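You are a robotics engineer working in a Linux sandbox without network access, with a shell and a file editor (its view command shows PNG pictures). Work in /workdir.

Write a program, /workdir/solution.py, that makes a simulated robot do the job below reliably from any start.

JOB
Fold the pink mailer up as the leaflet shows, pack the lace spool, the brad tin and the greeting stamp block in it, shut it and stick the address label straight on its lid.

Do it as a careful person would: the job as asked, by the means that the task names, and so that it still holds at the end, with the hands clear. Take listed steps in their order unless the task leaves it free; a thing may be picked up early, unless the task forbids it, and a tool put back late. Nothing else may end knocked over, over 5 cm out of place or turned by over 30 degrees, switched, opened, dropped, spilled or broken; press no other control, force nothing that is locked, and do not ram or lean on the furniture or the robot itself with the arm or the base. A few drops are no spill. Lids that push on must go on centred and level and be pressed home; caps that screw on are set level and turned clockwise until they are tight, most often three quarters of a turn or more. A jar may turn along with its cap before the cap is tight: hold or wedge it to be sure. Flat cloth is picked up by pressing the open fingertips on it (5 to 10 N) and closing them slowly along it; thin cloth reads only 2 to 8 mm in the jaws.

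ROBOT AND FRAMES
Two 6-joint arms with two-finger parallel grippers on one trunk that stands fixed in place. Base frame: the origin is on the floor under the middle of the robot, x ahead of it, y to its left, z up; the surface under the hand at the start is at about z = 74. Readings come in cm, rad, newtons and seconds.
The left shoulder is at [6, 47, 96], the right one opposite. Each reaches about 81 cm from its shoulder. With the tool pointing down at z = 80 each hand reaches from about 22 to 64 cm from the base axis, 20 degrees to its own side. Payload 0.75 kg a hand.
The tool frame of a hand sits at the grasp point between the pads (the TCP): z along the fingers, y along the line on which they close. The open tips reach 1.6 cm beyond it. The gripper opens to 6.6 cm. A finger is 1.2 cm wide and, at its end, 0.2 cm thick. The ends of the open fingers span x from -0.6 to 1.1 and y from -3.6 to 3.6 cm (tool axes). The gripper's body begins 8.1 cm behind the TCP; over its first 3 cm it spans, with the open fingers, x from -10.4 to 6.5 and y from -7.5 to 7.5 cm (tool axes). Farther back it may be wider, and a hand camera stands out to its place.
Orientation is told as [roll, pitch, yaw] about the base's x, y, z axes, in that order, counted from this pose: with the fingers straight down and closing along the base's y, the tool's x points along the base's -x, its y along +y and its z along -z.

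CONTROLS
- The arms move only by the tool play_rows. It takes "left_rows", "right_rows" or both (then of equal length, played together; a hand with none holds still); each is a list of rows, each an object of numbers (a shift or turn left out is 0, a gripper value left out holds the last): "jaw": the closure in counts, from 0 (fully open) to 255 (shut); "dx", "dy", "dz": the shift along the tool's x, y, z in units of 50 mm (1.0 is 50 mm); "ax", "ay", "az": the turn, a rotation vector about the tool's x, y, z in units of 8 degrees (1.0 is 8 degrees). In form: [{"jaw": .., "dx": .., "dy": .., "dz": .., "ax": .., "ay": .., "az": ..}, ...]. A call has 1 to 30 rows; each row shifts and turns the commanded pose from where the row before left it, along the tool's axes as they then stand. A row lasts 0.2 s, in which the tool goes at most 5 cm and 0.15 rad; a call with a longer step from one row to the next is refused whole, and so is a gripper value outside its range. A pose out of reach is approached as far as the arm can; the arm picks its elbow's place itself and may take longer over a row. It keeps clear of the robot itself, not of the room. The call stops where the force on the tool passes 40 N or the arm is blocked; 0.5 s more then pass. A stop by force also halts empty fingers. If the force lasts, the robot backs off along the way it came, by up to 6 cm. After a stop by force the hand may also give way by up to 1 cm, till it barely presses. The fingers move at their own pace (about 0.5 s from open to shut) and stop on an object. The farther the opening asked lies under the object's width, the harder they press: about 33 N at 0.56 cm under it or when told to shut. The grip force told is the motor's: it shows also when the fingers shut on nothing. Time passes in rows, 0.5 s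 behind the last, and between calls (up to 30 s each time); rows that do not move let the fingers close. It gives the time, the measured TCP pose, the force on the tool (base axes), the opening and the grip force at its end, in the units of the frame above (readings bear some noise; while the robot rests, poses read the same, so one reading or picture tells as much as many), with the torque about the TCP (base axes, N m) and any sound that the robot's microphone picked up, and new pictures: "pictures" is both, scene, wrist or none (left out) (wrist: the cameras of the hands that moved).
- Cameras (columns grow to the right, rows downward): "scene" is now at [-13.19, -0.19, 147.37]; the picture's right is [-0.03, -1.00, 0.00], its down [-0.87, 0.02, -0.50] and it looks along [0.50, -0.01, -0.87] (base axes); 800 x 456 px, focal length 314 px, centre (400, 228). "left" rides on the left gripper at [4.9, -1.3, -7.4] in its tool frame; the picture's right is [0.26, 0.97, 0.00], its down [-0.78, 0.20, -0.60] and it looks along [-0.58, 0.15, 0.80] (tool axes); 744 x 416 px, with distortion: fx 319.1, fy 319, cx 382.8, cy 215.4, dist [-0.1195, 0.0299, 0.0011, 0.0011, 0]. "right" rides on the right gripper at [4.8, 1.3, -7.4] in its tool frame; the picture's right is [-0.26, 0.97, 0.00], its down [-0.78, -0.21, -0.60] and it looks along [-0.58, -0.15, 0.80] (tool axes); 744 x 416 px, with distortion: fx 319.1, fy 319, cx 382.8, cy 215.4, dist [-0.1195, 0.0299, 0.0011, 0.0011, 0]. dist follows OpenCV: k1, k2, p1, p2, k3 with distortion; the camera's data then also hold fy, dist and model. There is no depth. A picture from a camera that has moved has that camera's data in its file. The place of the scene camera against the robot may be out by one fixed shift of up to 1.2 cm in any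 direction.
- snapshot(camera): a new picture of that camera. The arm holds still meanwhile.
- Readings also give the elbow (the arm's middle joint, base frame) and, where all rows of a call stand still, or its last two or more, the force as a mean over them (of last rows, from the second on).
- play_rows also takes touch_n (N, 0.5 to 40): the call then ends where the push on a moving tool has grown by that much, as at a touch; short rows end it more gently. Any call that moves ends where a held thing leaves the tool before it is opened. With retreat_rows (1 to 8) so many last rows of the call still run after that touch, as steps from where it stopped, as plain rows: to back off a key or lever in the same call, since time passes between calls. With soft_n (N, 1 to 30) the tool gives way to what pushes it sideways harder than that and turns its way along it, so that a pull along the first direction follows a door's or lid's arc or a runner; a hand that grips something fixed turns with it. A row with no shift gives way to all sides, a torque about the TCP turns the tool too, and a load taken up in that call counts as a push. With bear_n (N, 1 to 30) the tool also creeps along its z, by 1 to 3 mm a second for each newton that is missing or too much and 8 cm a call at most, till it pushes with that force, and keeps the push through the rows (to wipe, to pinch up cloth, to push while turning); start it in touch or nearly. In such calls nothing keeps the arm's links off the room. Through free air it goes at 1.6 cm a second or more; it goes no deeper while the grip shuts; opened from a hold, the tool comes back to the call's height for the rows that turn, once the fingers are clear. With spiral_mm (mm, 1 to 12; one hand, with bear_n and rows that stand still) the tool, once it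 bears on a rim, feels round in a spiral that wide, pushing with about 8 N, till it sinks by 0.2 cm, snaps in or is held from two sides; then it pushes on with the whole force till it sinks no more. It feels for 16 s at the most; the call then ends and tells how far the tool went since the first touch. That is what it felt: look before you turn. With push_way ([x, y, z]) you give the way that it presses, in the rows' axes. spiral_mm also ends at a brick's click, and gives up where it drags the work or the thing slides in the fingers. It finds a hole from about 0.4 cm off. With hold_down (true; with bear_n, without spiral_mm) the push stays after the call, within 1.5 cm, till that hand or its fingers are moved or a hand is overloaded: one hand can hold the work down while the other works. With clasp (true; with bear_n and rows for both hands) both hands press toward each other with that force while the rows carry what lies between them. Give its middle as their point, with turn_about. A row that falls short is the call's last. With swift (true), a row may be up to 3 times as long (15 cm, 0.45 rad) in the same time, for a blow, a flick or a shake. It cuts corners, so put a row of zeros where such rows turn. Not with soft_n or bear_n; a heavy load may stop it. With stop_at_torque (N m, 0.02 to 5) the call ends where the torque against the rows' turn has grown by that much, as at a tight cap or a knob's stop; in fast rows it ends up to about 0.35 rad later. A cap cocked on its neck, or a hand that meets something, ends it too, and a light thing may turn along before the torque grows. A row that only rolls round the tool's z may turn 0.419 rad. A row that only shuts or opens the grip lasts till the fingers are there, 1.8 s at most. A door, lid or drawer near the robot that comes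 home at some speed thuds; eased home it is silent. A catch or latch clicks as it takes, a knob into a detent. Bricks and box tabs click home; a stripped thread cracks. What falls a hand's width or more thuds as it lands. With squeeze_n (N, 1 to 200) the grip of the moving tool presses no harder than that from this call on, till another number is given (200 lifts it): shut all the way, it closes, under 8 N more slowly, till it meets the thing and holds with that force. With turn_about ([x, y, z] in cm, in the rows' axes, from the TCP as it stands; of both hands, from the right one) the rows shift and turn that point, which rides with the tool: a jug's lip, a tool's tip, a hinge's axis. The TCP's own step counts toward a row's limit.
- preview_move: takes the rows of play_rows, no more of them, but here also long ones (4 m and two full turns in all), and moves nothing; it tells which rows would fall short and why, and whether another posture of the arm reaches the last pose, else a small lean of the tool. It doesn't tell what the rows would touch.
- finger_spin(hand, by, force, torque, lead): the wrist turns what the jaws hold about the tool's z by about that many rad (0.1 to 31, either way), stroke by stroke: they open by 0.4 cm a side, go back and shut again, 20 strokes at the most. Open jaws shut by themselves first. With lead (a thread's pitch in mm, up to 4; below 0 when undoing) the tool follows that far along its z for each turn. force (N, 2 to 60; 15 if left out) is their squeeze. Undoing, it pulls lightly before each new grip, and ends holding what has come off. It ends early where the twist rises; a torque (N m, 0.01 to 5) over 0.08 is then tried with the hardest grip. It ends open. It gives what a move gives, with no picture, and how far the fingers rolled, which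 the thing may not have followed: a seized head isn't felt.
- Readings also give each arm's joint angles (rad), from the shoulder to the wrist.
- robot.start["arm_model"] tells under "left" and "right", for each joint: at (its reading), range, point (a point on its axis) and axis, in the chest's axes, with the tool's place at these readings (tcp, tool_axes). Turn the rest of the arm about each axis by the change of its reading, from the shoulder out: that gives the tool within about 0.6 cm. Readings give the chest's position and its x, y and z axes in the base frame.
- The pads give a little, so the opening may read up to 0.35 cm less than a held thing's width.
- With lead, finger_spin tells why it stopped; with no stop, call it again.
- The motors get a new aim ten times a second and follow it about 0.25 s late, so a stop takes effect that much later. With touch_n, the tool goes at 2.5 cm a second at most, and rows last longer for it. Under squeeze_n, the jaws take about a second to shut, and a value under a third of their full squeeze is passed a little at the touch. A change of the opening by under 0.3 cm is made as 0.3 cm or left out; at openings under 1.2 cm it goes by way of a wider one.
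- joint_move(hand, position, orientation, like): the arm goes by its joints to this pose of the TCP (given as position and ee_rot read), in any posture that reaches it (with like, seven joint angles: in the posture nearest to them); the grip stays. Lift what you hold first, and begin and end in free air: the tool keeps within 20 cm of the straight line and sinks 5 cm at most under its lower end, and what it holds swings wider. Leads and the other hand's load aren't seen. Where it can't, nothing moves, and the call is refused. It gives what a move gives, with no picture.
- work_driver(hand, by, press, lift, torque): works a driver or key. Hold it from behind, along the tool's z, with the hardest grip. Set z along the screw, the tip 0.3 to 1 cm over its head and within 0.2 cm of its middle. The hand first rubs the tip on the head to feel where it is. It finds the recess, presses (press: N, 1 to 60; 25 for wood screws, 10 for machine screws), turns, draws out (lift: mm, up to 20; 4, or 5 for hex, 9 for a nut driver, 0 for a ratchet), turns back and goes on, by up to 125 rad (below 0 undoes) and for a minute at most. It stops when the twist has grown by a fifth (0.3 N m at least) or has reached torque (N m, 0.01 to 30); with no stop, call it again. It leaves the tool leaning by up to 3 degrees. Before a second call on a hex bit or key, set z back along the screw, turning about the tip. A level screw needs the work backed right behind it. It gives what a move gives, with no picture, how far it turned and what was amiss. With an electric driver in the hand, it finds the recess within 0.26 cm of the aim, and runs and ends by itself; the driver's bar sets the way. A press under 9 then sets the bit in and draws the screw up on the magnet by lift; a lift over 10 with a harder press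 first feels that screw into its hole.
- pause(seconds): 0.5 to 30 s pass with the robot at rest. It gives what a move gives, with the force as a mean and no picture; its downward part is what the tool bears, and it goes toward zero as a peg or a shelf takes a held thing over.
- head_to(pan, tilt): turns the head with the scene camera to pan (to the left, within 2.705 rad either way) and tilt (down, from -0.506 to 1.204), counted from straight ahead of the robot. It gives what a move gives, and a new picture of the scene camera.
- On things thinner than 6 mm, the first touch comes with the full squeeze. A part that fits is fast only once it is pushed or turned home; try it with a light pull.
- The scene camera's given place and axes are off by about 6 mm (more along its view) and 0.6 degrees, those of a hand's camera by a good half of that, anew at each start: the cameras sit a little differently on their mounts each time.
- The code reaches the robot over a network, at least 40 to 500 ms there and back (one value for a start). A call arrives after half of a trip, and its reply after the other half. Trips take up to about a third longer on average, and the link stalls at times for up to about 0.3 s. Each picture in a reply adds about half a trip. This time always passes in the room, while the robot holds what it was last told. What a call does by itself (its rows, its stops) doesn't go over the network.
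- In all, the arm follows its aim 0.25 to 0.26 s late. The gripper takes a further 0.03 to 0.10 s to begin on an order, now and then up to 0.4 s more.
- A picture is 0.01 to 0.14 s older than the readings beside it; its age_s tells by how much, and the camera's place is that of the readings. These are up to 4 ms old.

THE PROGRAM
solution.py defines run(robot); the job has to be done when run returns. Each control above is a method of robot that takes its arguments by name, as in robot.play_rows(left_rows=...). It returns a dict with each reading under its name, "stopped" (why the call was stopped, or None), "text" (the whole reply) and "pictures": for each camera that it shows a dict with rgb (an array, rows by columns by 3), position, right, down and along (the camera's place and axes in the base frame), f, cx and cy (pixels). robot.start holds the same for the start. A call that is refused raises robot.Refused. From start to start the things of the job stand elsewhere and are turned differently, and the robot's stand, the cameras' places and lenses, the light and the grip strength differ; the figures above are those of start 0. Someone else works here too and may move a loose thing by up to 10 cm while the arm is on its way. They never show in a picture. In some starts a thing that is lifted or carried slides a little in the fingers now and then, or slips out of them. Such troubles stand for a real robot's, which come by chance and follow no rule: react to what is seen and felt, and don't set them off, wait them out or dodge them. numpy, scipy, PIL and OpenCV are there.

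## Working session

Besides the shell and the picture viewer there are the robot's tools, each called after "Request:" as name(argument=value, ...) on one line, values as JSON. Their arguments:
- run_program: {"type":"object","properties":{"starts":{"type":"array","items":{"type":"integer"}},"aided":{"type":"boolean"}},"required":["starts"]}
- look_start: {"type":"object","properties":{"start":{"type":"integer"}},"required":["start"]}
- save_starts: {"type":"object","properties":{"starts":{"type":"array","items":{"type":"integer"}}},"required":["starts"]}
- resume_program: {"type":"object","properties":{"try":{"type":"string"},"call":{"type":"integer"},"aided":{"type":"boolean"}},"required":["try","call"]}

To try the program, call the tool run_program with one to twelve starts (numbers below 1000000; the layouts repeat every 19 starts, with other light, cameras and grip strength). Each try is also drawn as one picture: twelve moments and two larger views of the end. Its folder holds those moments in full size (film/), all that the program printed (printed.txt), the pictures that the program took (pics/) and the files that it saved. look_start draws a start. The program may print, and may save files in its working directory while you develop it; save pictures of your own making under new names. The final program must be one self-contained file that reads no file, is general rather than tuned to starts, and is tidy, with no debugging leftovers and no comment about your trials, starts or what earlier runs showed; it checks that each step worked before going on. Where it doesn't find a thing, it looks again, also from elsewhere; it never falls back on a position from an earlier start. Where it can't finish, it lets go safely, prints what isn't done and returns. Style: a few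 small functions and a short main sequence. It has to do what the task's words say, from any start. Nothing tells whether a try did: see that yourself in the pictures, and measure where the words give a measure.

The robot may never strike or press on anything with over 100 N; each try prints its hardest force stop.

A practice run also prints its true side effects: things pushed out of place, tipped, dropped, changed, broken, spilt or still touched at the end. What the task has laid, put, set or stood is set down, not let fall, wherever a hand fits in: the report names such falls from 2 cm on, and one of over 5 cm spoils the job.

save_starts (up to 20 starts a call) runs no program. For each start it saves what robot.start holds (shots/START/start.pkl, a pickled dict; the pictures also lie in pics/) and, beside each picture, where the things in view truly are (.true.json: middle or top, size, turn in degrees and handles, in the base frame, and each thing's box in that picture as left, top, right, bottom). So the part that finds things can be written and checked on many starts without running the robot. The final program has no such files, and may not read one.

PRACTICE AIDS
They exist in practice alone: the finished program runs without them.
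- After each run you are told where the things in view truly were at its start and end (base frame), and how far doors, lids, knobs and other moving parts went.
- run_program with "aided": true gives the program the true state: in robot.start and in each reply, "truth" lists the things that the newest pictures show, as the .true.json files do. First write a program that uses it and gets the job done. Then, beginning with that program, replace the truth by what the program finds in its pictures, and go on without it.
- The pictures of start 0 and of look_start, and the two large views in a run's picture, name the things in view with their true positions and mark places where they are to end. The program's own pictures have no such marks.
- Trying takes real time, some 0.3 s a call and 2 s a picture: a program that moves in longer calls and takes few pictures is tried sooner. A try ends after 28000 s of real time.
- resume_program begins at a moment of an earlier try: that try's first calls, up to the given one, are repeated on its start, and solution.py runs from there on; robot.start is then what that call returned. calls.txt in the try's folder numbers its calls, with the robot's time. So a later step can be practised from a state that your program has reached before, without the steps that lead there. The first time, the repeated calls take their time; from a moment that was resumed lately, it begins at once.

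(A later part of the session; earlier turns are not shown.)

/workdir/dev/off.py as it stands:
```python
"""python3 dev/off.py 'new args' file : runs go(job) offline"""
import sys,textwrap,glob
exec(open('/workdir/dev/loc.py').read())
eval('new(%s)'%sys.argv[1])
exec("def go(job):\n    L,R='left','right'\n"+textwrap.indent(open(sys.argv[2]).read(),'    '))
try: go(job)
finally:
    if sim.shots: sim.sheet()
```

```bash
cd /workdir; ls; ls src dev; wc -l src/*.py; cat src/a_geometry.py src/b_rig.py
```

```text
dev
pics
runs
shots
solution.py
src
start0
v
dev:
aid.py
all.py
base0.py
base1.py
base2.py
cal.py
cam.py
e10.py
e11.py
e2.py
e3.py
e4.py
e5.py
e6.py
e7.py
e8.py
e9.py
fit0.py
kin.py
loc.py
mk.sh
mk2.sh
off.py
old_shovel.py
sheet.py
sim.py
t1.py
t10.py
t2.py
t3.py
t4.py
t5.py
t6.py
t7.py
t8.py
t9.py
top.py

src:
a_geometry.py
b_rig.py
c_mailer.py
e_fold.py
  179 src/a_geometry.py
  161 src/b_rig.py
   65 src/c_mailer.py
  248 src/e_fold.py
  653 total
"""Folds a mailer box from its flat blank, packs three things in it, shuts it and labels it."""
import re
from collections import namedtuple

import cv2
import numpy as np
from scipy.ndimage import map_coordinates
from scipy.optimize import least_squares
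from scipy.spatial.transform import Rotation

TABLE = 74.0
OPEN = 6.6
HANDS = ('left', 'right')
OTHER = {'left': 'right', 'right': 'left'}
SIGN = {'left': -1, 'right': 1}

Aim = namedtuple('Aim', 'p R gap')


class Failed(Exception):
    """A step could not be done."""


# ---------------------------------------------------------------- geometry

def vec(*v):
    return np.array(v, float)


def unit(v):
    return np.asarray(v, float) / np.linalg.norm(v)


def sin(degrees):
    return np.sin(np.radians(degrees))


def cos(degrees):
    return np.cos(np.radians(degrees))


def turn(rotvec):
    return Rotation.from_rotvec(rotvec).as_matrix()


def rotvec(R):
    return Rotation.from_matrix(R).as_rotvec()


def rot_y(a):
    c, s = np.cos(a), np.sin(a)
    return np.array([[c, 0, s], [0, 1, 0], [-s, 0, c]])


def rot_z(a):
    c, s = np.cos(a), np.sin(a)
    return np.array([[c, -s, 0], [s, c, 0], [0, 0, 1]])


def wrap(a, period=2 * np.pi):
    return (a + period / 2) % period - period / 2


def down(x=0, y=0):
    """The direction of fingers that point down and lean, tip first, by so many degrees toward x and y."""
    return unit([np.tan(np.radians(x)), np.tan(np.radians(y)), -1])


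class Frame:
    """An origin and three axes, possibly mirrored, in which places for a hand are told."""

    def __init__(self, origin, axes):
        self.origin, self.axes = np.asarray(origin, float), axes

    def point(self, p):
        return self.origin + np.asarray(p, float) @ self.axes.T

    def local(self, p):
        return (np.asarray(p, float) - self.origin) @ self.axes

    def aim(self, tip, along, camera, gap, finger=None):
        """The tool pose with the fingers along a direction and the hand camera on a given side.

        The tip of the finger on the side `finger`, else the point between both tips, comes to `tip`."""
        z = unit(self.axes @ along)
        y = unit(np.cross(z, self.axes @ camera))
        R = np.column_stack([np.cross(y, z), y, z])
        which = 0 if finger is None else np.sign(y @ self.axes @ finger)
        return Aim(self.point(tip) - R @ vec(.25, which * gap / 2, 1.6), R, gap)


BASE = Frame([0, 0, 0], np.eye(3))


def shifted(aim, x=0, y=0, z=0):
    return aim._replace(p=aim.p + vec(x, y, z))


# ---------------------------------------------------------------- the arms

JOINT_LOW = vec(-3.054, -1.815, .2, -3.054, -1.83, -3.054)
JOINT_HIGH = vec(3.054, 1.22, 3.1, 3.054, 2.199, 3.054)
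STIFFNESS = vec(80, 280, 270, 60, 120, 10)
UPPER_ARM, FOREARM, HAND_LENGTH = vec(5.95, 0, 30), 30.0, 19.97


def shoulder(hand):
    return vec(6, -47 * SIGN[hand], 96)


def easy_aim(hand, tip, lean, gap=0):
    """Fingertips at a place, with the hand in the plane of the arm and leaning back toward the shoulder."""
    away = unit((tip - shoulder(hand)) * [1, 1, 0])
    return BASE.aim(tip, sin(lean) * away - vec(0, 0, cos(lean)), -away, gap)


def swung(hand, aim, toward, distance):
    """The aim moved by the waist alone, the softest joint, to the side on which a direction lies."""
    reach = aim.p - shoulder(hand)
    spin = rot_z(np.sign(np.cross(reach, toward)[2]) * distance / np.hypot(*reach[:2]))
    return Aim(shoulder(hand) + spin @ reach, spin @ aim.R, aim.gap)


def arm_chain(hand, q):
    """Elbow, wrist, tool point, tool axes and the six joint axes."""
    m = SIGN[hand]
    R1 = rot_z(m * q[0])
    R2 = R1 @ rot_y(q[1])
    R3 = R2 @ rot_y(q[2])
    R4 = R3 @ rot_z(m * q[3])
    R5 = R4 @ rot_y(q[4])
    R6 = R5 @ rot_z(m * q[5])
    elbow = shoulder(hand) + R2 @ UPPER_ARM
    wrist = elbow + R3[:, 2] * FOREARM
    axes = [m * R1[:, 2], R1[:, 1], R1[:, 1], m * R3[:, 2], R4[:, 1], m * R5[:, 2]]
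    return elbow, wrist, wrist + R6[:, 2] * HAND_LENGTH, R6, np.array(axes)


def forward(hand, q):
    return arm_chain(hand, q)[2:4]


def inverse(hand, p, R):
    """Joint angles for a tool pose, or None where it is out of reach."""
    m, upper = SIGN[hand], np.linalg.norm(UPPER_ARM)
    w = p - HAND_LENGTH * R[:, 2] - shoulder(hand)
    bend = (w @ w - upper ** 2 - FOREARM ** 2) / (2 * upper * FOREARM)
    if abs(bend) > 1:
        return None
    bend, crank = np.arccos(bend), np.arctan2(UPPER_ARM[0], UPPER_ARM[2])
    waist = np.arctan2(w[1], w[0])
    lift = np.arctan2(np.hypot(w[0], w[1]), w[2]) - crank
    lift -= np.arctan2(FOREARM * np.sin(bend), upper + FOREARM * np.cos(bend))
    M = (rot_z(waist) @ rot_y(lift + bend + crank)).T @ R
    q = vec(m * waist, lift, bend + crank, m * np.arctan2(M[1, 2], M[0, 2]),
            np.arccos(np.clip(M[2, 2], -1, 1)), m * np.arctan2(M[2, 1], -M[2, 0]))
    return q if (q > JOINT_LOW).all() and (q < JOINT_HIGH).all() else None


def pushing(hand, aim, force):
    """The aim beyond a touch at which the soft joints press there with the fingertips with a force (N)."""
    q = inverse(hand, aim.p, aim.R)
    if q is None:
        return aim
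    elbow, wrist, p, R, axes = arm_chain(hand, q)
    levers = p + 1.6 * R[:, 2] - np.array([shoulder(hand), shoulder(hand), elbow, wrist, wrist, wrist])
    return Aim(*forward(hand, q + (np.cross(levers / 100, force) * axes).sum(1) / STIFFNESS), aim.gap)


def gravity_load(hand, q):
    """Rough torque (N m) that the arm's weight puts on each joint."""
    elbow, wrist, _, R, axes = arm_chain(hand, q)
    pivots = np.array([shoulder(hand), shoulder(hand), elbow, wrist, wrist, wrist])
    load = np.zeros(6)
    for centre, mass, last in (((pivots[0] + elbow) / 2, .8, 2), ((elbow + wrist) / 2, .7, 3),
                               (wrist + 8 * R[:, 2], .9, 6)):
        arm = (centre - pivots[:last]) / 100
        load[:last] += 9.81 * mass * (arm[:, 0] * axes[:last, 1] - arm[:, 1] * axes[:last, 0])
    return load


# ---------------------------------------------------------------- moving

FRICTION = np.radians([.14, .9, .46, .13, .24, .16])
SAG = np.radians([0, -.165, -.06, -.5, -.6, 0])
FINGERS_DOWN = np.diag([-1., 1, -1])


def jaw(gap):
    return round(255 * (1 - gap / OPEN))


class Arm:
    """One arm: its calibration, where it is meant to be, and the pose that its motors were told."""

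    def __init__(self, hand, reading):
        self.hand = hand
        self.offset, self.flex, self.shift = np.zeros(6), np.zeros(6), np.zeros(3)
        self.way, self.bias = np.zeros(6), np.zeros(6)
        self.read(reading)
        self.aim = Aim(*self.true_pose(), OPEN)
        self.stop()

    def read(self, reading):
        R = Rotation.from_euler('xyz', reading[self.hand + '_ee_rot']).as_matrix() @ FINGERS_DOWN
        self.pose = np.array(reading[self.hand + '_position']), R
        self.q = inverse(self.hand, *self.pose)
        if self.q is None:
            self.q = np.delete(reading[self.hand + '_joint angles'], 2)
        self.force = np.array(reading[self.hand + '_ft_force'])
        self.gap = reading[self.hand + '_gripper_width']

    def stop(self):
        """After a stop the motors hold about the pose that was reached."""
        self.told, self.q_aim, self.exact = self.pose, self.q.copy(), False
        self.aim = Aim(*self.true_pose(), self.aim.gap)

    def true_pose(self):
        p, R = forward(self.hand, self.q + self.offset + self.flex * gravity_load(self.hand, self.q))
        return p + self.shift, R

    def joints(self, aim):
        """The joint readings at which the tool truly is at aim, or None."""
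        q = inverse(self.hand, aim.p - self.shift, aim.R)
        return None if q is None else q - self.offset - self.flex * gravity_load(self.hand, q)

    def row(self, aim, slack):
        """The row that takes the tool on to aim, with the joints' sag and (unless slack) friction allowed for."""
        q = self.joints(aim)
        if not slack:
            self.way = np.clip(self.way + (q - self.q_aim) / np.radians(.1), -1, 1)
        p, R = forward(self.hand, q + self.way * FRICTION + SAG * gravity_load(self.hand, q) + self.bias)
        shift, spin = self.told[1].T @ (p - self.told[0]), rotvec(self.told[1].T @ R)
        spin *= min(1, .148 / max(np.linalg.norm(spin), 1e-9))
        shift *= min(1, 4.9 / max(np.linalg.norm(shift), 1e-9))
        self.told = self.told[0] + self.told[1] @ shift, self.told[1] @ turn(spin)
        self.q_aim, self.aim = q, aim
        values = [*shift / 5, *np.degrees(spin) / 8, jaw(aim.gap)]
        return dict(zip(('dx', 'dy', 'dz', 'ax', 'ay', 'az', 'jaw'), map(float, values)))

    def line(self, aims, step, start=None):
        """Straight pieces through the aims, at most step cm a row."""
        path = [start or self.aim]
        for b in aims:
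            a = path[-1]
            spin = rotvec(a.R.T @ b.R)
            n = int(np.ceil(max(np.linalg.norm(b.p - a.p) / step, np.linalg.norm(spin) / min(.12, .08 * step), .1)))
            path += [Aim(a.p + (b.p - a.p) * t, a.R @ turn(spin * t), b.gap) for t in np.arange(1, n + 1) / n]
        return path[1:]

    def arc(self, start, aim):
        """The way to an aim on which the joints turn evenly; for long moves in free air."""
        a, b = inverse(self.hand, *start[:2]), inverse(self.hand, *aim[:2])
        if a is None or b is None:
            raise Failed(f'a place is out of the {self.hand} arm\'s reach')
        for n in range(1, 200):
            poses = [forward(self.hand, a + (b - a) * t) for t in np.linspace(0, 1, n + 1)]
            if all(np.linalg.norm(u[0] - v[0]) < 3.5 and np.linalg.norm(rotvec(u[1].T @ v[1])) < .125
                   for u, v in zip(poses, poses[1:])):
                return [Aim(p, R, aim.gap) for p, R in poses[1:]]


class Rig:
    """Both arms, moved in true coordinates."""

    def __init__(self, robot):
        self.robot = robot
        self.arms = {hand: Arm(hand, robot.start) for hand in HANDS}
        self.reply, self.clicks = robot.start, 0

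    def take(self, reply):
        self.reply = reply
        self.clicks += sum(line.count('click') for line in reply['text'].splitlines() if line.startswith('heard'))
        for arm in self.arms.values():
            arm.read(reply)

    def play(self, paths, free=False, slack=False, **options):
        """Plays paths (hand: aims, one a row). Tells whether they ran to their end."""
        n, done = max(map(len, paths.values())), 0
        if any(self.arms[hand].joints(aim) is None for hand in paths for aim in paths[hand]):
            raise Failed('a place is out of reach')
        before = {hand: arm.q for hand, arm in self.arms.items()}
        while done < n:
            rows = {hand + '_rows': [self.arms[hand].row(path[min(i, len(path) - 1)], slack)
                                     for i in range(done, min(n, done + 30))] for hand, path in paths.items()}
            self.take(self.robot.play_rows(**rows, **options))
            stopped = self.reply['stopped'] or ''
            if 'left the tool' in stopped:
                done += int(re.search(r'row (\d+)', stopped)[1]) - 1
                paths = {hand: paths.get(hand, [arm.aim]) for hand, arm in self.arms.items()}
                for arm in self.arms.values():
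                    arm.told, arm.exact = arm.pose, False
            elif stopped or 'out of reach' in self.reply['text']:
                for hand in HANDS if stopped else paths:
                    self.arms[hand].stop()
                return False
            else:
                done += 30
        for hand in paths if free else ():
            arm = self.arms[hand]
            arm.bias += .3 * np.clip(arm.q_aim - arm.q, -.015, .015) * (abs(arm.q - before[hand]) > .015) * arm.exact
        return True

    def move(self, hand, *aims, step=1.5, **options):
        return self.play({hand: self.arms[hand].line(aims, step)}, **options)

    def both(self, aims, step=1.5, **options):
        """Moves both hands in step through their lists of aims."""
        paths = {hand: self.arms[hand].line(aims[hand], step) for hand in HANDS}
        n = max(map(len, paths.values()))
        return self.play({hand: [path[i * len(path) // n] for i in range(n)] for hand, path in paths.items()}, **options)

    def grip(self, hand, gap, squeeze=200):
        """Opens or shuts the fingers and tells the opening that they come to."""
        arm = self.arms[hand]
        arm.aim = arm.aim._replace(gap=gap)
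        self.take(self.robot.play_rows(**{hand + '_rows': [{'jaw': jaw(gap)}]}, squeeze_n=squeeze))
        return arm.gap

    def wait(self, seconds):
        self.take(self.robot.pause(seconds=seconds))

    def restate(self, hand):
        """Tells the motors their pose outright, since rows only count on from the last one."""
        arm = self.arms[hand]
        angles = Rotation.from_matrix(arm.told[1] @ FINGERS_DOWN).as_euler('xyz')
        self.take(self.robot.joint_move(hand=hand, position=arm.told[0].tolist(), orientation=angles.tolist(),
                                        like=np.insert(arm.q, 2, 0).tolist()))
        arm.exact = True

    def travel(self, hand, aim, height):
        """Goes up till the fingers are height cm over the table, across, and down to aim."""
        arm = self.arms[hand]
        up, over = (shifted(a, z=max(0, TABLE + height + 1.6 - a.p[2])) for a in (arm.aim, aim))
        if not arm.exact:
            self.move(hand, up, step=3)
            self.restate(hand)
        path = arm.line([up], 3) + arm.arc(up, over) + [over] + arm.line([aim], 2, start=over)
        if not self.play({hand: path}, free=True):
            raise Failed(f'the {hand} arm was stopped on its way')
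```

```bash
cd /workdir; cat src/c_mailer.py src/e_fold.py
```

```text
# ---------------------------------------------------------------- the mailer

CARD = .3
HALF_WIDTH, HALF_DEPTH, WALL = 9.33, 5.65, 6.33
EAR_X, EAR, SIDE_END, TOP_END, INNER_END = 9.0, 5.26, 15.65, 16.3, 22.45
LID_Y, TUCK_Y, WING_X = 11.94, 22.94, 8.22

Panel = namedtuple('Panel', 'parent pivot axis outline')


def blank_panels():
    """The blank lying flat, x to the right and y toward the lid. Angles count toward the shut box."""
    def mirrored(half):
        return half + [(-x, y) for x, y in reversed(half)]

    def both_ends(half):
        return half + [(x, -y) for x, y in reversed(half)]

    panels = {
        'base': Panel(None, (0, 0), (1, 0), mirrored([(HALF_WIDTH, -HALF_DEPTH), (HALF_WIDTH, HALF_DEPTH)])),
        'front wall': Panel('base', (0, -HALF_DEPTH), (-1, 0), mirrored([(EAR_X, -11.98), (EAR_X, -HALF_DEPTH)])),
        'back wall': Panel('base', (0, HALF_DEPTH), (1, 0), mirrored([(EAR_X, HALF_DEPTH), (EAR_X, LID_Y)])),
        'lid': Panel('back wall', (0, LID_Y), (1, 0), mirrored([(WING_X, LID_Y), (WING_X, TUCK_Y)])),
        'tuck flap': Panel('lid', (0, TUCK_Y), (1, 0),
                           mirrored([(7.75, TUCK_Y), (7.75, 26.6), (7.2, 28), (5.75, 28.57)]))}
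    ear = [(EAR_X, 5.9), (EAR_X + EAR, 5.9), (EAR_X + EAR, 10.17), (11.63, 11.66), (EAR_X, 11.66)]
    wing = [(WING_X, 12.2), (10.58, 13.04), (12.51, 15.09), (13.6, 16.9), (13.6, 20.37), (WING_X, 22.25)]
    for hand, s in SIGN.items():
        for name, parent, x, outline in (
                ('front ear', 'front wall', EAR_X, [(x, -y) for x, y in reversed(ear)]),
                ('back ear', 'back wall', EAR_X, ear),
                ('outer wall', 'base', HALF_WIDTH, both_ends([(HALF_WIDTH, -5.65), (SIDE_END, -5.65)])),
                ('wall top', hand + ' outer wall', SIDE_END, both_ends([(SIDE_END, -5.4), (TOP_END, -5.4)])),
                ('inner wall', hand + ' wall top', TOP_END, both_ends([(TOP_END, -5.4), (INNER_END, -5.11)])),
                ('lid wing', 'lid', WING_X, wing)):
            panels[f'{hand} {name}'] = Panel(parent, (s * x, 0), (0, -s), [(s * u, y) for u, y in outline][::s])
    return panels


PANELS = blank_panels()


class Mailer:
    """Where the mailer lies and how far each crease is folded (degrees)."""

    def __init__(self, x, y, yaw):
        self.place = vec(x, y, yaw)
        self.angles = {name: 0. for name in PANELS if name != 'base'}

    def frame(self, hand='right'):
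        """The floor of the box on the table, with x toward the side of that hand."""
        return Frame([*self.place[:2], TABLE], rot_z(np.radians(self.place[2])) * [SIGN[hand], 1, 1])

    def panel(self, name, hand='right', angles=None):
        """The frame that carries a panel's flat coordinates (z = 0 in the middle of the card) to where it is."""
        angles = {**self.angles, **(angles or {})}
        origin, axes = np.zeros(3), np.eye(3)
        while name != 'base':
            pivot = vec(*PANELS[name].pivot, 0)
            fold = turn(vec(*PANELS[name].axis, 0) * np.radians(angles[name]))
            origin, axes, name = pivot + fold @ (origin - pivot), fold @ axes, PANELS[name].parent
        floor = self.frame()
        return Frame(floor.point(origin + [0, 0, CARD / 2]), floor.axes @ axes * [SIGN[hand], 1, 1])


# ---------------------------------------------------------------- folding

def slide(job, goal):
    """Slides the flat blank over the table to goal (x, y, yaw) under the fingertips of both hands."""
    def at(hand, place, z):
        return easy_aim(hand, Mailer(*place).frame(hand).point((11, 9, z)), 20)
    start = job.box.place
    for hand in HANDS:
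        job.travel(hand, at(hand, start, 2.5))
    job.rig.both({hand: [at(hand, start, -.9)] for hand in HANDS}, step=.7)
    job.rig.both({hand: [at(hand, start + (goal - start) * t, -.9) for t in np.linspace(.2, 1, 5)] for hand in HANDS})
    for _ in range(3):
        lag = {hand: (at(hand, goal, 0).p - arm.true_pose()[0])[:2] for hand, arm in job.rig.arms.items()}
        if max(np.hypot(*v) for v in lag.values()) < .6:
            break
        job.rig.both({hand: [shifted(arm.aim, *lag[hand])] for hand, arm in job.rig.arms.items()}, step=.7)
    job.rig.both({hand: [at(hand, goal, -.9), at(hand, goal, 2.5)] for hand in HANDS})


def pin(job, hand, u=7., y=2.8, lean=35, force=(0, 0, -16)):
    """Pins the blank to the table with the fingertips."""
    side = job.box.frame(hand)
    over, touch = (side.aim(tip, down(x=-lean), (-1, 0, 0), 0) for tip in ((u, max(y, -2.5), 2.5), (u, y, .4)))
    job.travel(hand, over)
    job.rig.move(hand, touch, pushing(hand, touch, side.axes @ force), step=.7)
    return touch


def unpin(job, hand):
    """Takes the load off the fingertips where they stand and lifts them."""
    here = Aim(*job.rig.arms[hand].true_pose(), job.rig.arms[hand].aim.gap)
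    job.rig.move(hand, here, shifted(here, z=1), shifted(here, *vec(0, 0, 1) - 5 * here.R[:, 2]), step=1)


def let_go(job, hand, gap=None, rise=3.):
    """Opens the fingers, if asked, and draws them back along their length."""
    if gap is not None:
        job.rig.grip(hand, gap)
    aim = job.rig.arms[hand].aim
    job.rig.move(hand, aim._replace(p=aim.p - rise * aim.R[:, 2]))


def hook(job, hand, pivot, out, camera, tilt=(0, 0), gap=OPEN):
    """Gives aims for the outer fingertip of a hand, by its distance from a crease and its height."""
    side, out = job.box.frame(hand), vec(*out, 0)

    def at(distance, z, lean=5):
        return side.aim(vec(*pivot, z) + distance * out, down(*(tilt - lean * out[:2])), camera, gap, finger=out)
    return at, side.axes @ -out


def pry(job, hand, crease, length, angle=55, force=7, pinned=None):
    """Lifts the edge of a flat panel with the friction of a fingertip, far enough for it to stay off the table."""
    at, inward = hook(job, hand, *crease)
    arm = job.rig.arms[hand]

    def astray(aim):
        p, R = arm.true_pose()
        tip = vec(.25, -np.sign(aim.R[:, 1] @ inward) * OPEN / 2, 1.6)
        return p + R @ tip - aim.p - aim.R @ tip
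    job.travel(hand, at(length + 1, 2))
    job.rig.move(hand, at(length + 1, -.5), step=.7)
    table = astray(at(length + 1, 0))[2]
    job.rig.move(hand, at(length + 1, table - .2), pushing(hand, at(length - .4, table - .2), 6 * inward), step=.4)
    edge = astray(at(length, 0))
    arc = [pushing(hand, shifted(at(length * cos(a), length * sin(a)), *edge),
                   force * vec(*inward[:2] * cos(a), -sin(a)) + .3 * force * vec(*inward[:2] * sin(a), cos(a)) * min(1, a / 15))
           for a in range(0, angle + 1, 3)]
    if pinned:
        job.rig.both({hand: arc[:1], OTHER[hand]: [pushing(OTHER[hand], pinned, vec(0, 0, -20) - .5 * force * inward)]}, step=.5)
    job.rig.move(hand, *arc, step=.6)
    paths = {hand: [at(length + 1.5, length * sin(angle))]}
    if pinned:
        job.rig.both({**paths, OTHER[hand]: [pushing(OTHER[hand], pinned, vec(0, 0, -16))]})
    else:
        job.rig.move(hand, *paths[hand])


def fold_flat(job, hand, crease, length, angle, force, last=170, dwell=3, roll=.2):
    """Goes under an edge that stands at some angle and folds the panel right over; it springs back to about upright."""
    at, inward = hook(job, hand, *crease)
    radius = .72 * length

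    def behind(a):
        if a < 90:
            return at(length * cos(a), max(.7, length * sin(a) + radius - length))
        return at(radius * cos(a), .4 + (radius - .4) * sin(a), 5 + roll * (a - 90))

    def against(a):
        return pushing(hand, behind(a), force * vec(*inward[:2] * sin(a), cos(a)))
    job.travel(hand, shifted(behind(angle), *-1.5 * inward))
    job.rig.move(hand, behind(angle), *map(against, np.linspace(angle + 10, last - 20, 10)), step=.8)
    job.rig.move(hand, against(last - 10), against(last), step=.15)
    job.rig.wait(dwell)
    job.rig.move(hand, *map(behind, range(last - 15, 89, -15)), at(1.5, radius), at(2.5, length + 2))


def sweep_front_ear(job, hand, last=120, dwell=3):
    """Sweeps a front ear round its upright crease, far enough for it to spring back to nearly square."""
    side = job.box.frame(hand)

    def at(angle, z=3.8, radius=3.7):
        return side.aim((EAR_X - .8 + radius * cos(angle), radius * sin(angle) - HALF_DEPTH, z), down(x=-20), (0, -1, 0), 0)

    def against(angle):
        return pushing(hand, at(angle), side.axes @ vec(-3.5 * sin(angle), 3.5 * cos(angle), 0))
    first = job.box.angles[hand + ' front ear'] - 50
    job.travel(hand, at(first))
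    job.rig.move(hand, *map(against, np.linspace(first + 25, last, 14)), step=.8)
    job.rig.wait(dwell)
    job.rig.move(hand, *map(at, np.linspace(last - 20, 50, 4)), at(50, z=8))


def ear_grip(job, hand, wall, slant, gap=0):
    """The aim for fingers that hold a back ear at some slant, with the back wall at an angle."""
    ear = job.box.panel(hand + ' back ear', hand, {'back wall': wall, hand + ' back ear': 90})
    return ear.aim((EAR_X + 3.2, 9.2, 0), (-cos(slant), -sin(slant), 0), (-sin(slant), cos(slant), 0), gap)


def swing_back_wall(job, hand, slant, first, last, lift=0, bear=0):
    """Turns the back wall by its ear from one angle to another, with forces along the way and downward."""
    def aim(a):
        force = job.box.frame().axes @ vec(0, -lift * sin(a + 42), lift * cos(a + 42) - bear)
        return pushing(hand, ear_grip(job, hand, a, slant), force)
    job.rig.move(hand, *map(aim, np.linspace(first, last, 10)), step=.8)


def raise_back_wall(job, hand):
    """Brings the back wall upright in two strokes and goes on holding it by its ear, pressed onto the table."""
    other = OTHER[hand]
    pin(job, other, u=2, y=1, lean=25, force=(0, 0, -19))
    job.look()
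    job.travel(hand, ear_grip(job, hand, 0, 20, 3.5))
    job.rig.grip(hand, 0)
    swing_back_wall(job, hand, 20, 0, 63, lift=4)
    job.rig.wait(5)
    swing_back_wall(job, hand, 20, 58, 30)
    job.rig.grip(hand, 2.5)
    job.look()
    angle = job.box.angles['back wall']
    job.rig.move(hand, ear_grip(job, hand, angle, 52, 2.5))
    job.rig.grip(hand, 0)
    swing_back_wall(job, hand, 52, angle, 55, bear=5)
    unpin(job, other)
    job.park(other)
    swing_back_wall(job, hand, 52, 55, 78, bear=12)
    swing_back_wall(job, hand, 52, 79, 87, bear=4)


def turned(aim, point, axis, degrees):
    spin = turn(axis * np.radians(degrees))
    return Aim(point + spin @ (aim.p - point), spin @ aim.R, aim.gap)


def trim_back_wall(job, hand):
    """Holds the back wall just short of upright, where the sides clear both the lid and the ears."""
    for _ in range(5):
        job.look()
        miss, floor = 88 - job.box.angles['back wall'], job.box.frame()
        if abs(miss) < 1:
            return
        job.rig.move(hand, turned(job.rig.arms[hand].aim, floor.point((0, HALF_DEPTH, 0)), floor.axes[:, 0], miss), step=.3)
    raise Failed('the back wall does not stay upright')


def tipped(job, hand, aim, angle):
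    """An aim of the hand that holds the box, with the box tipped over its edge on that hand's side."""
    side = job.box.frame(hand)
    return turned(aim, side.point((HALF_WIDTH, 0, 0)), SIGN[hand] * side.axes[:, 1], angle)


def square_front_wall(job, hand):
    """Pushes the front wall in till its ears rest on the floor."""
    side = job.box.frame(hand)
    behind, against = (side.aim((3.5, y, 5), down(x=-20, y=15), (-1, 0, 0), 0) for y in (-8.5, -6.15))
    job.travel(hand, behind)
    job.rig.move(hand, pushing(hand, against, side.axes @ vec(0, 3, 0)), behind, step=.5)


def raise_side(job, hand):
    """Gets a finger behind the edge of a side, which the other hand lifts by tipping the box, and bends the side up."""
    side, holder = job.box.frame(hand), OTHER[hand]
    level = job.rig.arms[holder].aim

    def at(angle, tip, out=0., z=0.):
        edge = vec(2 * HALF_WIDTH * cos(tip) - HALF_WIDTH + SIDE * cos(angle), -1.5,
                   2 * HALF_WIDTH * sin(tip) + SIDE * sin(angle))
        return side.aim(edge + (out, 0, z - 2.5), down(x=-22), (1, 0, 0), 0)
    job.travel(hand, at(15, 15, 1.8, 5))
    job.rig.move(holder, *(tipped(job, holder, level, tip) for tip in (5, 10, 16)), step=.6)
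    job.rig.move(hand, at(15, 15, 1.3, -2))
    job.rig.move(hand, at(25, 15, .1), at(35, 15), at(42, 15), step=.6)
    tips = np.linspace(14, 0, 10)
    job.rig.play({hand: [at(52 - 2 / 3 * tip, tip) for tip in tips],
                  holder: [tipped(job, holder, level, 1.07 * tip) for tip in tips]})
    job.rig.move(hand, *(at(angle, 0) for angle in range(55, 96, 5)), step=1)
    job.rig.move(hand, *(at(angle, 0) for angle in range(85, 40, -10)), at(45, 0, 2))


def roll_side(job, hand):
    """Pushes a side upright, rolls its inner half over the ears and pinches that in till the tabs are in their slots."""
    side = job.box.frame(hand)

    def at(u, z, gap, lean=4, force=(0, 0, 0)):
        aim = side.aim((u, -.5, z), down(x=-lean, y=10), (0, 1, 0), gap, finger=(-1, 0, 0))
        return pushing(hand, aim, side.axes @ force)

    def rising(a, out=0.):
        return at(HALF_WIDTH + SIDE * cos(a) + .9 + out, SIDE * sin(a) - 2.8, OPEN, force=(-2, 0, 0))

    def rolling(a):
        radius = np.interp(a, (0, 85, 160), (3.9, 3.4, 5.5))
        u, z = 9 - radius * sin(a) + .45 * min(0, cos(a)), 6.4 + radius * cos(a)
        gap = min(np.interp(a, (110, 135), (11.3, 9.6)) - u, OPEN)
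        return at(u, z, gap, np.interp(a, (120, 160), (4, 0)), vec(-cos(min(a, 90)), 0, -1.1 * sin(min(a, 90))) * 19 / radius)
    job.travel(hand, rising(36, 1.5))
    job.rig.move(hand, *map(rising, range(42, 91, 8)), step=1)
    job.rig.move(hand, *map(rolling, range(5, 96, 10)), step=.8)
    job.rig.move(hand, *map(rolling, range(100, 161, 5)), step=.5)
    clicks = job.rig.clicks
    for _ in range(4):
        job.rig.move(hand, at(8.3, 1.2, 1.4, lean=0), at(8.9, 1.2, 0, lean=0), step=.2)
        job.rig.move(hand, at(8.9, 1.4, 0, 0, (0, 0, -26)), step=.3)
        job.rig.grip(hand, 2)
        job.rig.move(hand, at(8, 1.4, 2, lean=0), step=.5)
        if job.rig.clicks > clicks:
            break
    top = side.aim((8.8, -1.5, 6.7), down(y=5), (0, 1, 0), 0)
    job.rig.move(hand, at(7.5, 8, 3, lean=0), shifted(top, z=1.3))
    job.rig.move(hand, top, pushing(hand, top, vec(0, 0, -15)), top, shifted(top, z=2), step=.4)


def hold_side(job, hand):
    """Takes the box by a finished side."""
    def at(gap):
        return job.box.frame(hand).aim((EAR_X, -2.6, 3), down(), (0, 1, 0), gap)
    job.travel(hand, at(3))
    job.rig.grip(hand, 0)
    job.rig.move(hand, pushing(hand, at(0), vec(0, 0, -4)), step=.3)


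SIDE = INNER_END + .25 - HALF_WIDTH
FRONT_EDGE = (-3.5, -HALF_DEPTH), (0, -1), (1, 0, 0)
FRONT_CREASE = (3.5, -HALF_DEPTH), (0, -1), (-1, 0, 0), (-35, 0)
EAR_EDGE = (EAR_X, 8), (1, 0), (0, -1, 0)
EAR_CREASE = *EAR_EDGE, (-25, 0), 0
```

```bash
cd /workdir; cat dev/mk2.sh; cat /tmp/o.sh /tmp/b.sh; cat /tmp/x.txt
```

```text
# usage: sh dev/mk2.sh 'code for go(job)' START [RUN CALL]
cd /workdir; cat src/a_geometry.py src/b_rig.py src/c_mailer.py src/e_*.py dev/cal.py dev/aid.py > solution.py
python3 - "$@" >> solution.py <<'EOP'
import sys,pickle,textwrap
a=sys.argv
if len(a)>3: print('N0=%s\nSTATE=%r'%(a[4],pickle.load(open(f'runs/{a[3]}/states.pkl','rb'))[int(a[4])]))
else: print('N0=0;STATE=None')
print(f'''
def go(job):
    L,R='left','right'
{textwrap.indent(a[1],'    ')}
def run(robot):
    job=AidJob(robot,CAL[{a[2]}],STATE,N0)
    try: go(job)
    except Exception:
        import traceback;say(traceback.format_exc()[-700:])
    job.tap.save()
''')
EOP
python3 -c "compile(open('solution.py').read(),'s','exec')"
cd /workdir; python3 dev/off.py "$1" /tmp/x.txt 2>&1 | grep -v -E "^[0-9]+ (tr |travel.restate|[a-z_.]*wait).*\| *$" | cut -c1-190
cd /workdir; d=$(ls -dt runs/*_start* | head -1); [ -n "$1" ] && d=runs/$1; echo $d; grep -v -E "^[0-9]+ (tr |travel.restate|[a-z_.]*wait).*\| *$" $d/out.txt | cut -c1-200 | tail -n ${2:-200}
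job.height=15
raise_side(job,R);roll_side(job,R);job.look()
let_go(job,L,3,rise=6)
```

```bash
cd /workdir; cat dev/aid.py dev/cal.py dev/off.py dev/loc.py; wc -l dev/sim.py
```

```text
import pickle, os
np.set_printoptions(precision=2,suppress=True,linewidth=170)
LOG=open('out.txt','w')
def say(*a): print(*a,file=LOG,flush=True)
def tidy(t):
    import re
    return re.sub(r'-0(?![.\d])','0',re.sub(r' +',' ',t).replace('[ ','[').replace('. ',' ').replace(' ]',']').replace('.]',']')).replace('travel.travel','tr')
def short(n): return ''.join(w[0] for w in n.split())
class Tap:
    """logs calls and stores the job's state after each"""
    def __init__(s,robot,n=0): s._r=robot;s.start=robot.start;s.Refused=robot.Refused;s.n=n;s.states={};s.job=None;s.log=[];s.last='';s.ang={};s.shown={};s.b0=0
    def keep(s):
        if s.job: s.states[s.n]=pickle.dumps(dict(arms={h:{**a.__dict__,'aim':tuple(a.aim)} for h,a in s.job.rig.arms.items()},box=s.job.box.__dict__,ang=s.ang,more=getattr(s.job,'more',{})))
    def save(s):
        s.keep();pickle.dump(s.states,open('states.pkl','wb'));pickle.dump(s.log,open('log.pkl','wb'))
    def __getattr__(s,name):
        def f(**k):
            import traceback
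            r=getattr(s._r,name)(**k);s.n+=1;job=s.job
            if name=='snapshot': s.keep();return r
            st=[f.name for f in traceback.extract_stack()[:-1] if f.name not in('play','move','run','f','<module>','<lambda>')][-2:]
            out=f'{s.n} '+'.'.join(st)
            for h in HANDS:
                a=job.rig.arms[h];a.read(r)
                if h+'_rows' in k:
                    p,R=a.true_pose();F=job.box.frame(h)
                    out+=f' {h[0]} {F.local(p+R@[.25,0,1.6]).round(1)} e{((p-a.aim.p)@F.axes).round(1)} F{(a.force@F.axes).round(0)} w{a.gap:.1f}'+(f'/{r[h+"_finger_force"]:.0f}' if r.get(h+'_finger_force',0)>3 and a.gap>.3 else '')
            for t in r.get('truth',[]):
                if 'now' in t: s.ang[t['name'][12:]]=t['now']
                if t['name']=='pink mailer': s.ang['box']=[*t['centre'][:2],t['yaw'],t['tilt']]
            an=' '.join(f'{short(n)}={v:.0f}' for n,v in s.ang.items() if n!='box' and abs(v-getattr(s,'shown',{}).get(n,0))>1.5)
            s.shown={**getattr(s,'shown',{}),**{n:v for n,v in s.ang.items() if n!='box' and abs(v-getattr(s,'shown',{}).get(n,0))>1.5}}
            b=np.array(s.ang.get('box',[0]*4))
            if abs(b-getattr(s,'b0',0)).dot([1,1,.3,.3])>.4: an+=f' box{b.round(1)}';s.b0=b
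            snd=[l for l in r['text'].split('\n') if 'sound' in l or 'hear' in l or 'click' in l or 'out of reach' in l]
            say(tidy(out),'|',tidy(an),(r['stopped'] or '')[:80],*r.get('hits',[]),*snd)
            s.log.append(dict(r=r,n=s.n,ang=dict(s.ang),told={h:a.told for h,a in job.rig.arms.items()},hands=[h for h in HANDS if h+'_rows' in k]))
            if (r['stopped'] and 'left the tool' not in r['stopped']) or 'out of reach' in r['text']:
                for h in HANDS:
                    if h+'_rows' in k or r['stopped']: job.rig.arms[h].stop()
            s.keep();return r
        return f
class AidJob:
    def __init__(s,robot,cal=None,state=None,n=0):
        s.tap=Tap(robot,n);s.tap.job=s;s.rig=Rig(s.tap);s.box=Mailer(0,0,0);s.height=9
        if cal:
            for h,x in zip(HANDS,np.array(cal)):
                a=s.rig.arms[h];a.offset,a.flex,a.shift=x[:6],x[12:18],x[18:];a.stop()
        if state:
            st=pickle.loads(state);s.box.__dict__=st['box'];s.tap.ang=st['ang']
            for h in HANDS: s.rig.arms[h].__dict__={**st['arms'][h],'aim':Aim(*st['arms'][h]['aim'])}
        for t in robot.start['truth']:
            if 'now' in t: s.tap.ang[t['name'][12:]]=t['now']
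            if t['name']=='pink mailer': s.tap.ang['box']=[*t['centre'][:2],t['yaw'],t['tilt']]
        s.look()
    def look(s,*a,**k):
        s.box.place=vec(*s.tap.ang['box'][:3]);s.box.angles.update({n:v for n,v in s.tap.ang.items() if n!='box'})
    def bw(s): say('   bw',s.tap.ang['back wall'])
    def shot(s,tag,eye=(-35,10,12)):
        if 'sim' in globals(): sim.shot(tag,eye)
    def travel(s,hand,aim,low=False):
        if low: s.rig.move(hand,aim,free=True)
        else: s.rig.travel(hand,aim,s.height)
    def park(s,hand):
        s.travel(hand,s.box.frame(hand).aim((20,0,17),down(x=-20),(0,-1,0),OPEN))
CAL={3:[[0.00515, 0.00228, -0.00296, -0.02277, 0.02506, -0.01202, -0.44805, -0.17163, 0.47073, -0.00297, -0.00292, 0.00136, 0.0, 0.00028, -0.0003, 0.00459, 0.00373, -0.0, 0.27051, -0.11332, 0.06628], [0.01694, 0.00283, 0.0008, -0.0704, 0.0036, 0.01914, -0.11447, 0.0108, -0.57901, -0.00114, -2e-05, 0.00085, -0.0, 0.00037, -0.00131, -0.01071, -0.00921, 0.0, -0.05988, 0.24077, -0.29801]],0:[[0.01112, 0.00758, -0.0134, -0.02215, -0.00796, 0.01954, 0.09337, 0.14294, 0.04867, 0.0005, 0.00619, -0.00165, 0.0, -0.00061, 0.00376, 0.00368, 0.00147, 0.0, 0.01861, 0.20852, 0.14365], [-0.01078, -0.01746, 0.0186, 0.02031, -0.00771, -0.0133, 0.02454, -0.07769, 0.13386, 0.00813, -0.0034, -0.00073, 0.0, 0.0012, -0.00061, 0.00753, 0.00135, 0.0, 0.05711, 0.08139, 0.09693]]}
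"""python3 dev/off.py 'new args' file : runs go(job) offline"""
import sys,textwrap,glob
exec(open('/workdir/dev/loc.py').read())
eval('new(%s)'%sys.argv[1])
exec("def go(job):\n    L,R='left','right'\n"+textwrap.indent(open(sys.argv[2]).read(),'    '))
try: go(job)
finally:
    if sim.shots: sim.sheet()
"""usage: exec in a test file; gives new(), ck(), back()"""
import time,copy,os
os.chdir('/workdir');exec(open('dev/sim.py').read().split("if __name__")[0])
import glob
for f in['src/b_rig.py',*sorted(glob.glob('src/e_*.py')),'dev/aid.py']: exec(open(f).read().replace("open('out.txt','w')","sys.stdout").replace("if s.job: s.states","if 0: s.states"))
def new(**k):
    global sim,job
    sim=Sim(**k);job=AidJob(sim);return job
134 dev/sim.py
```

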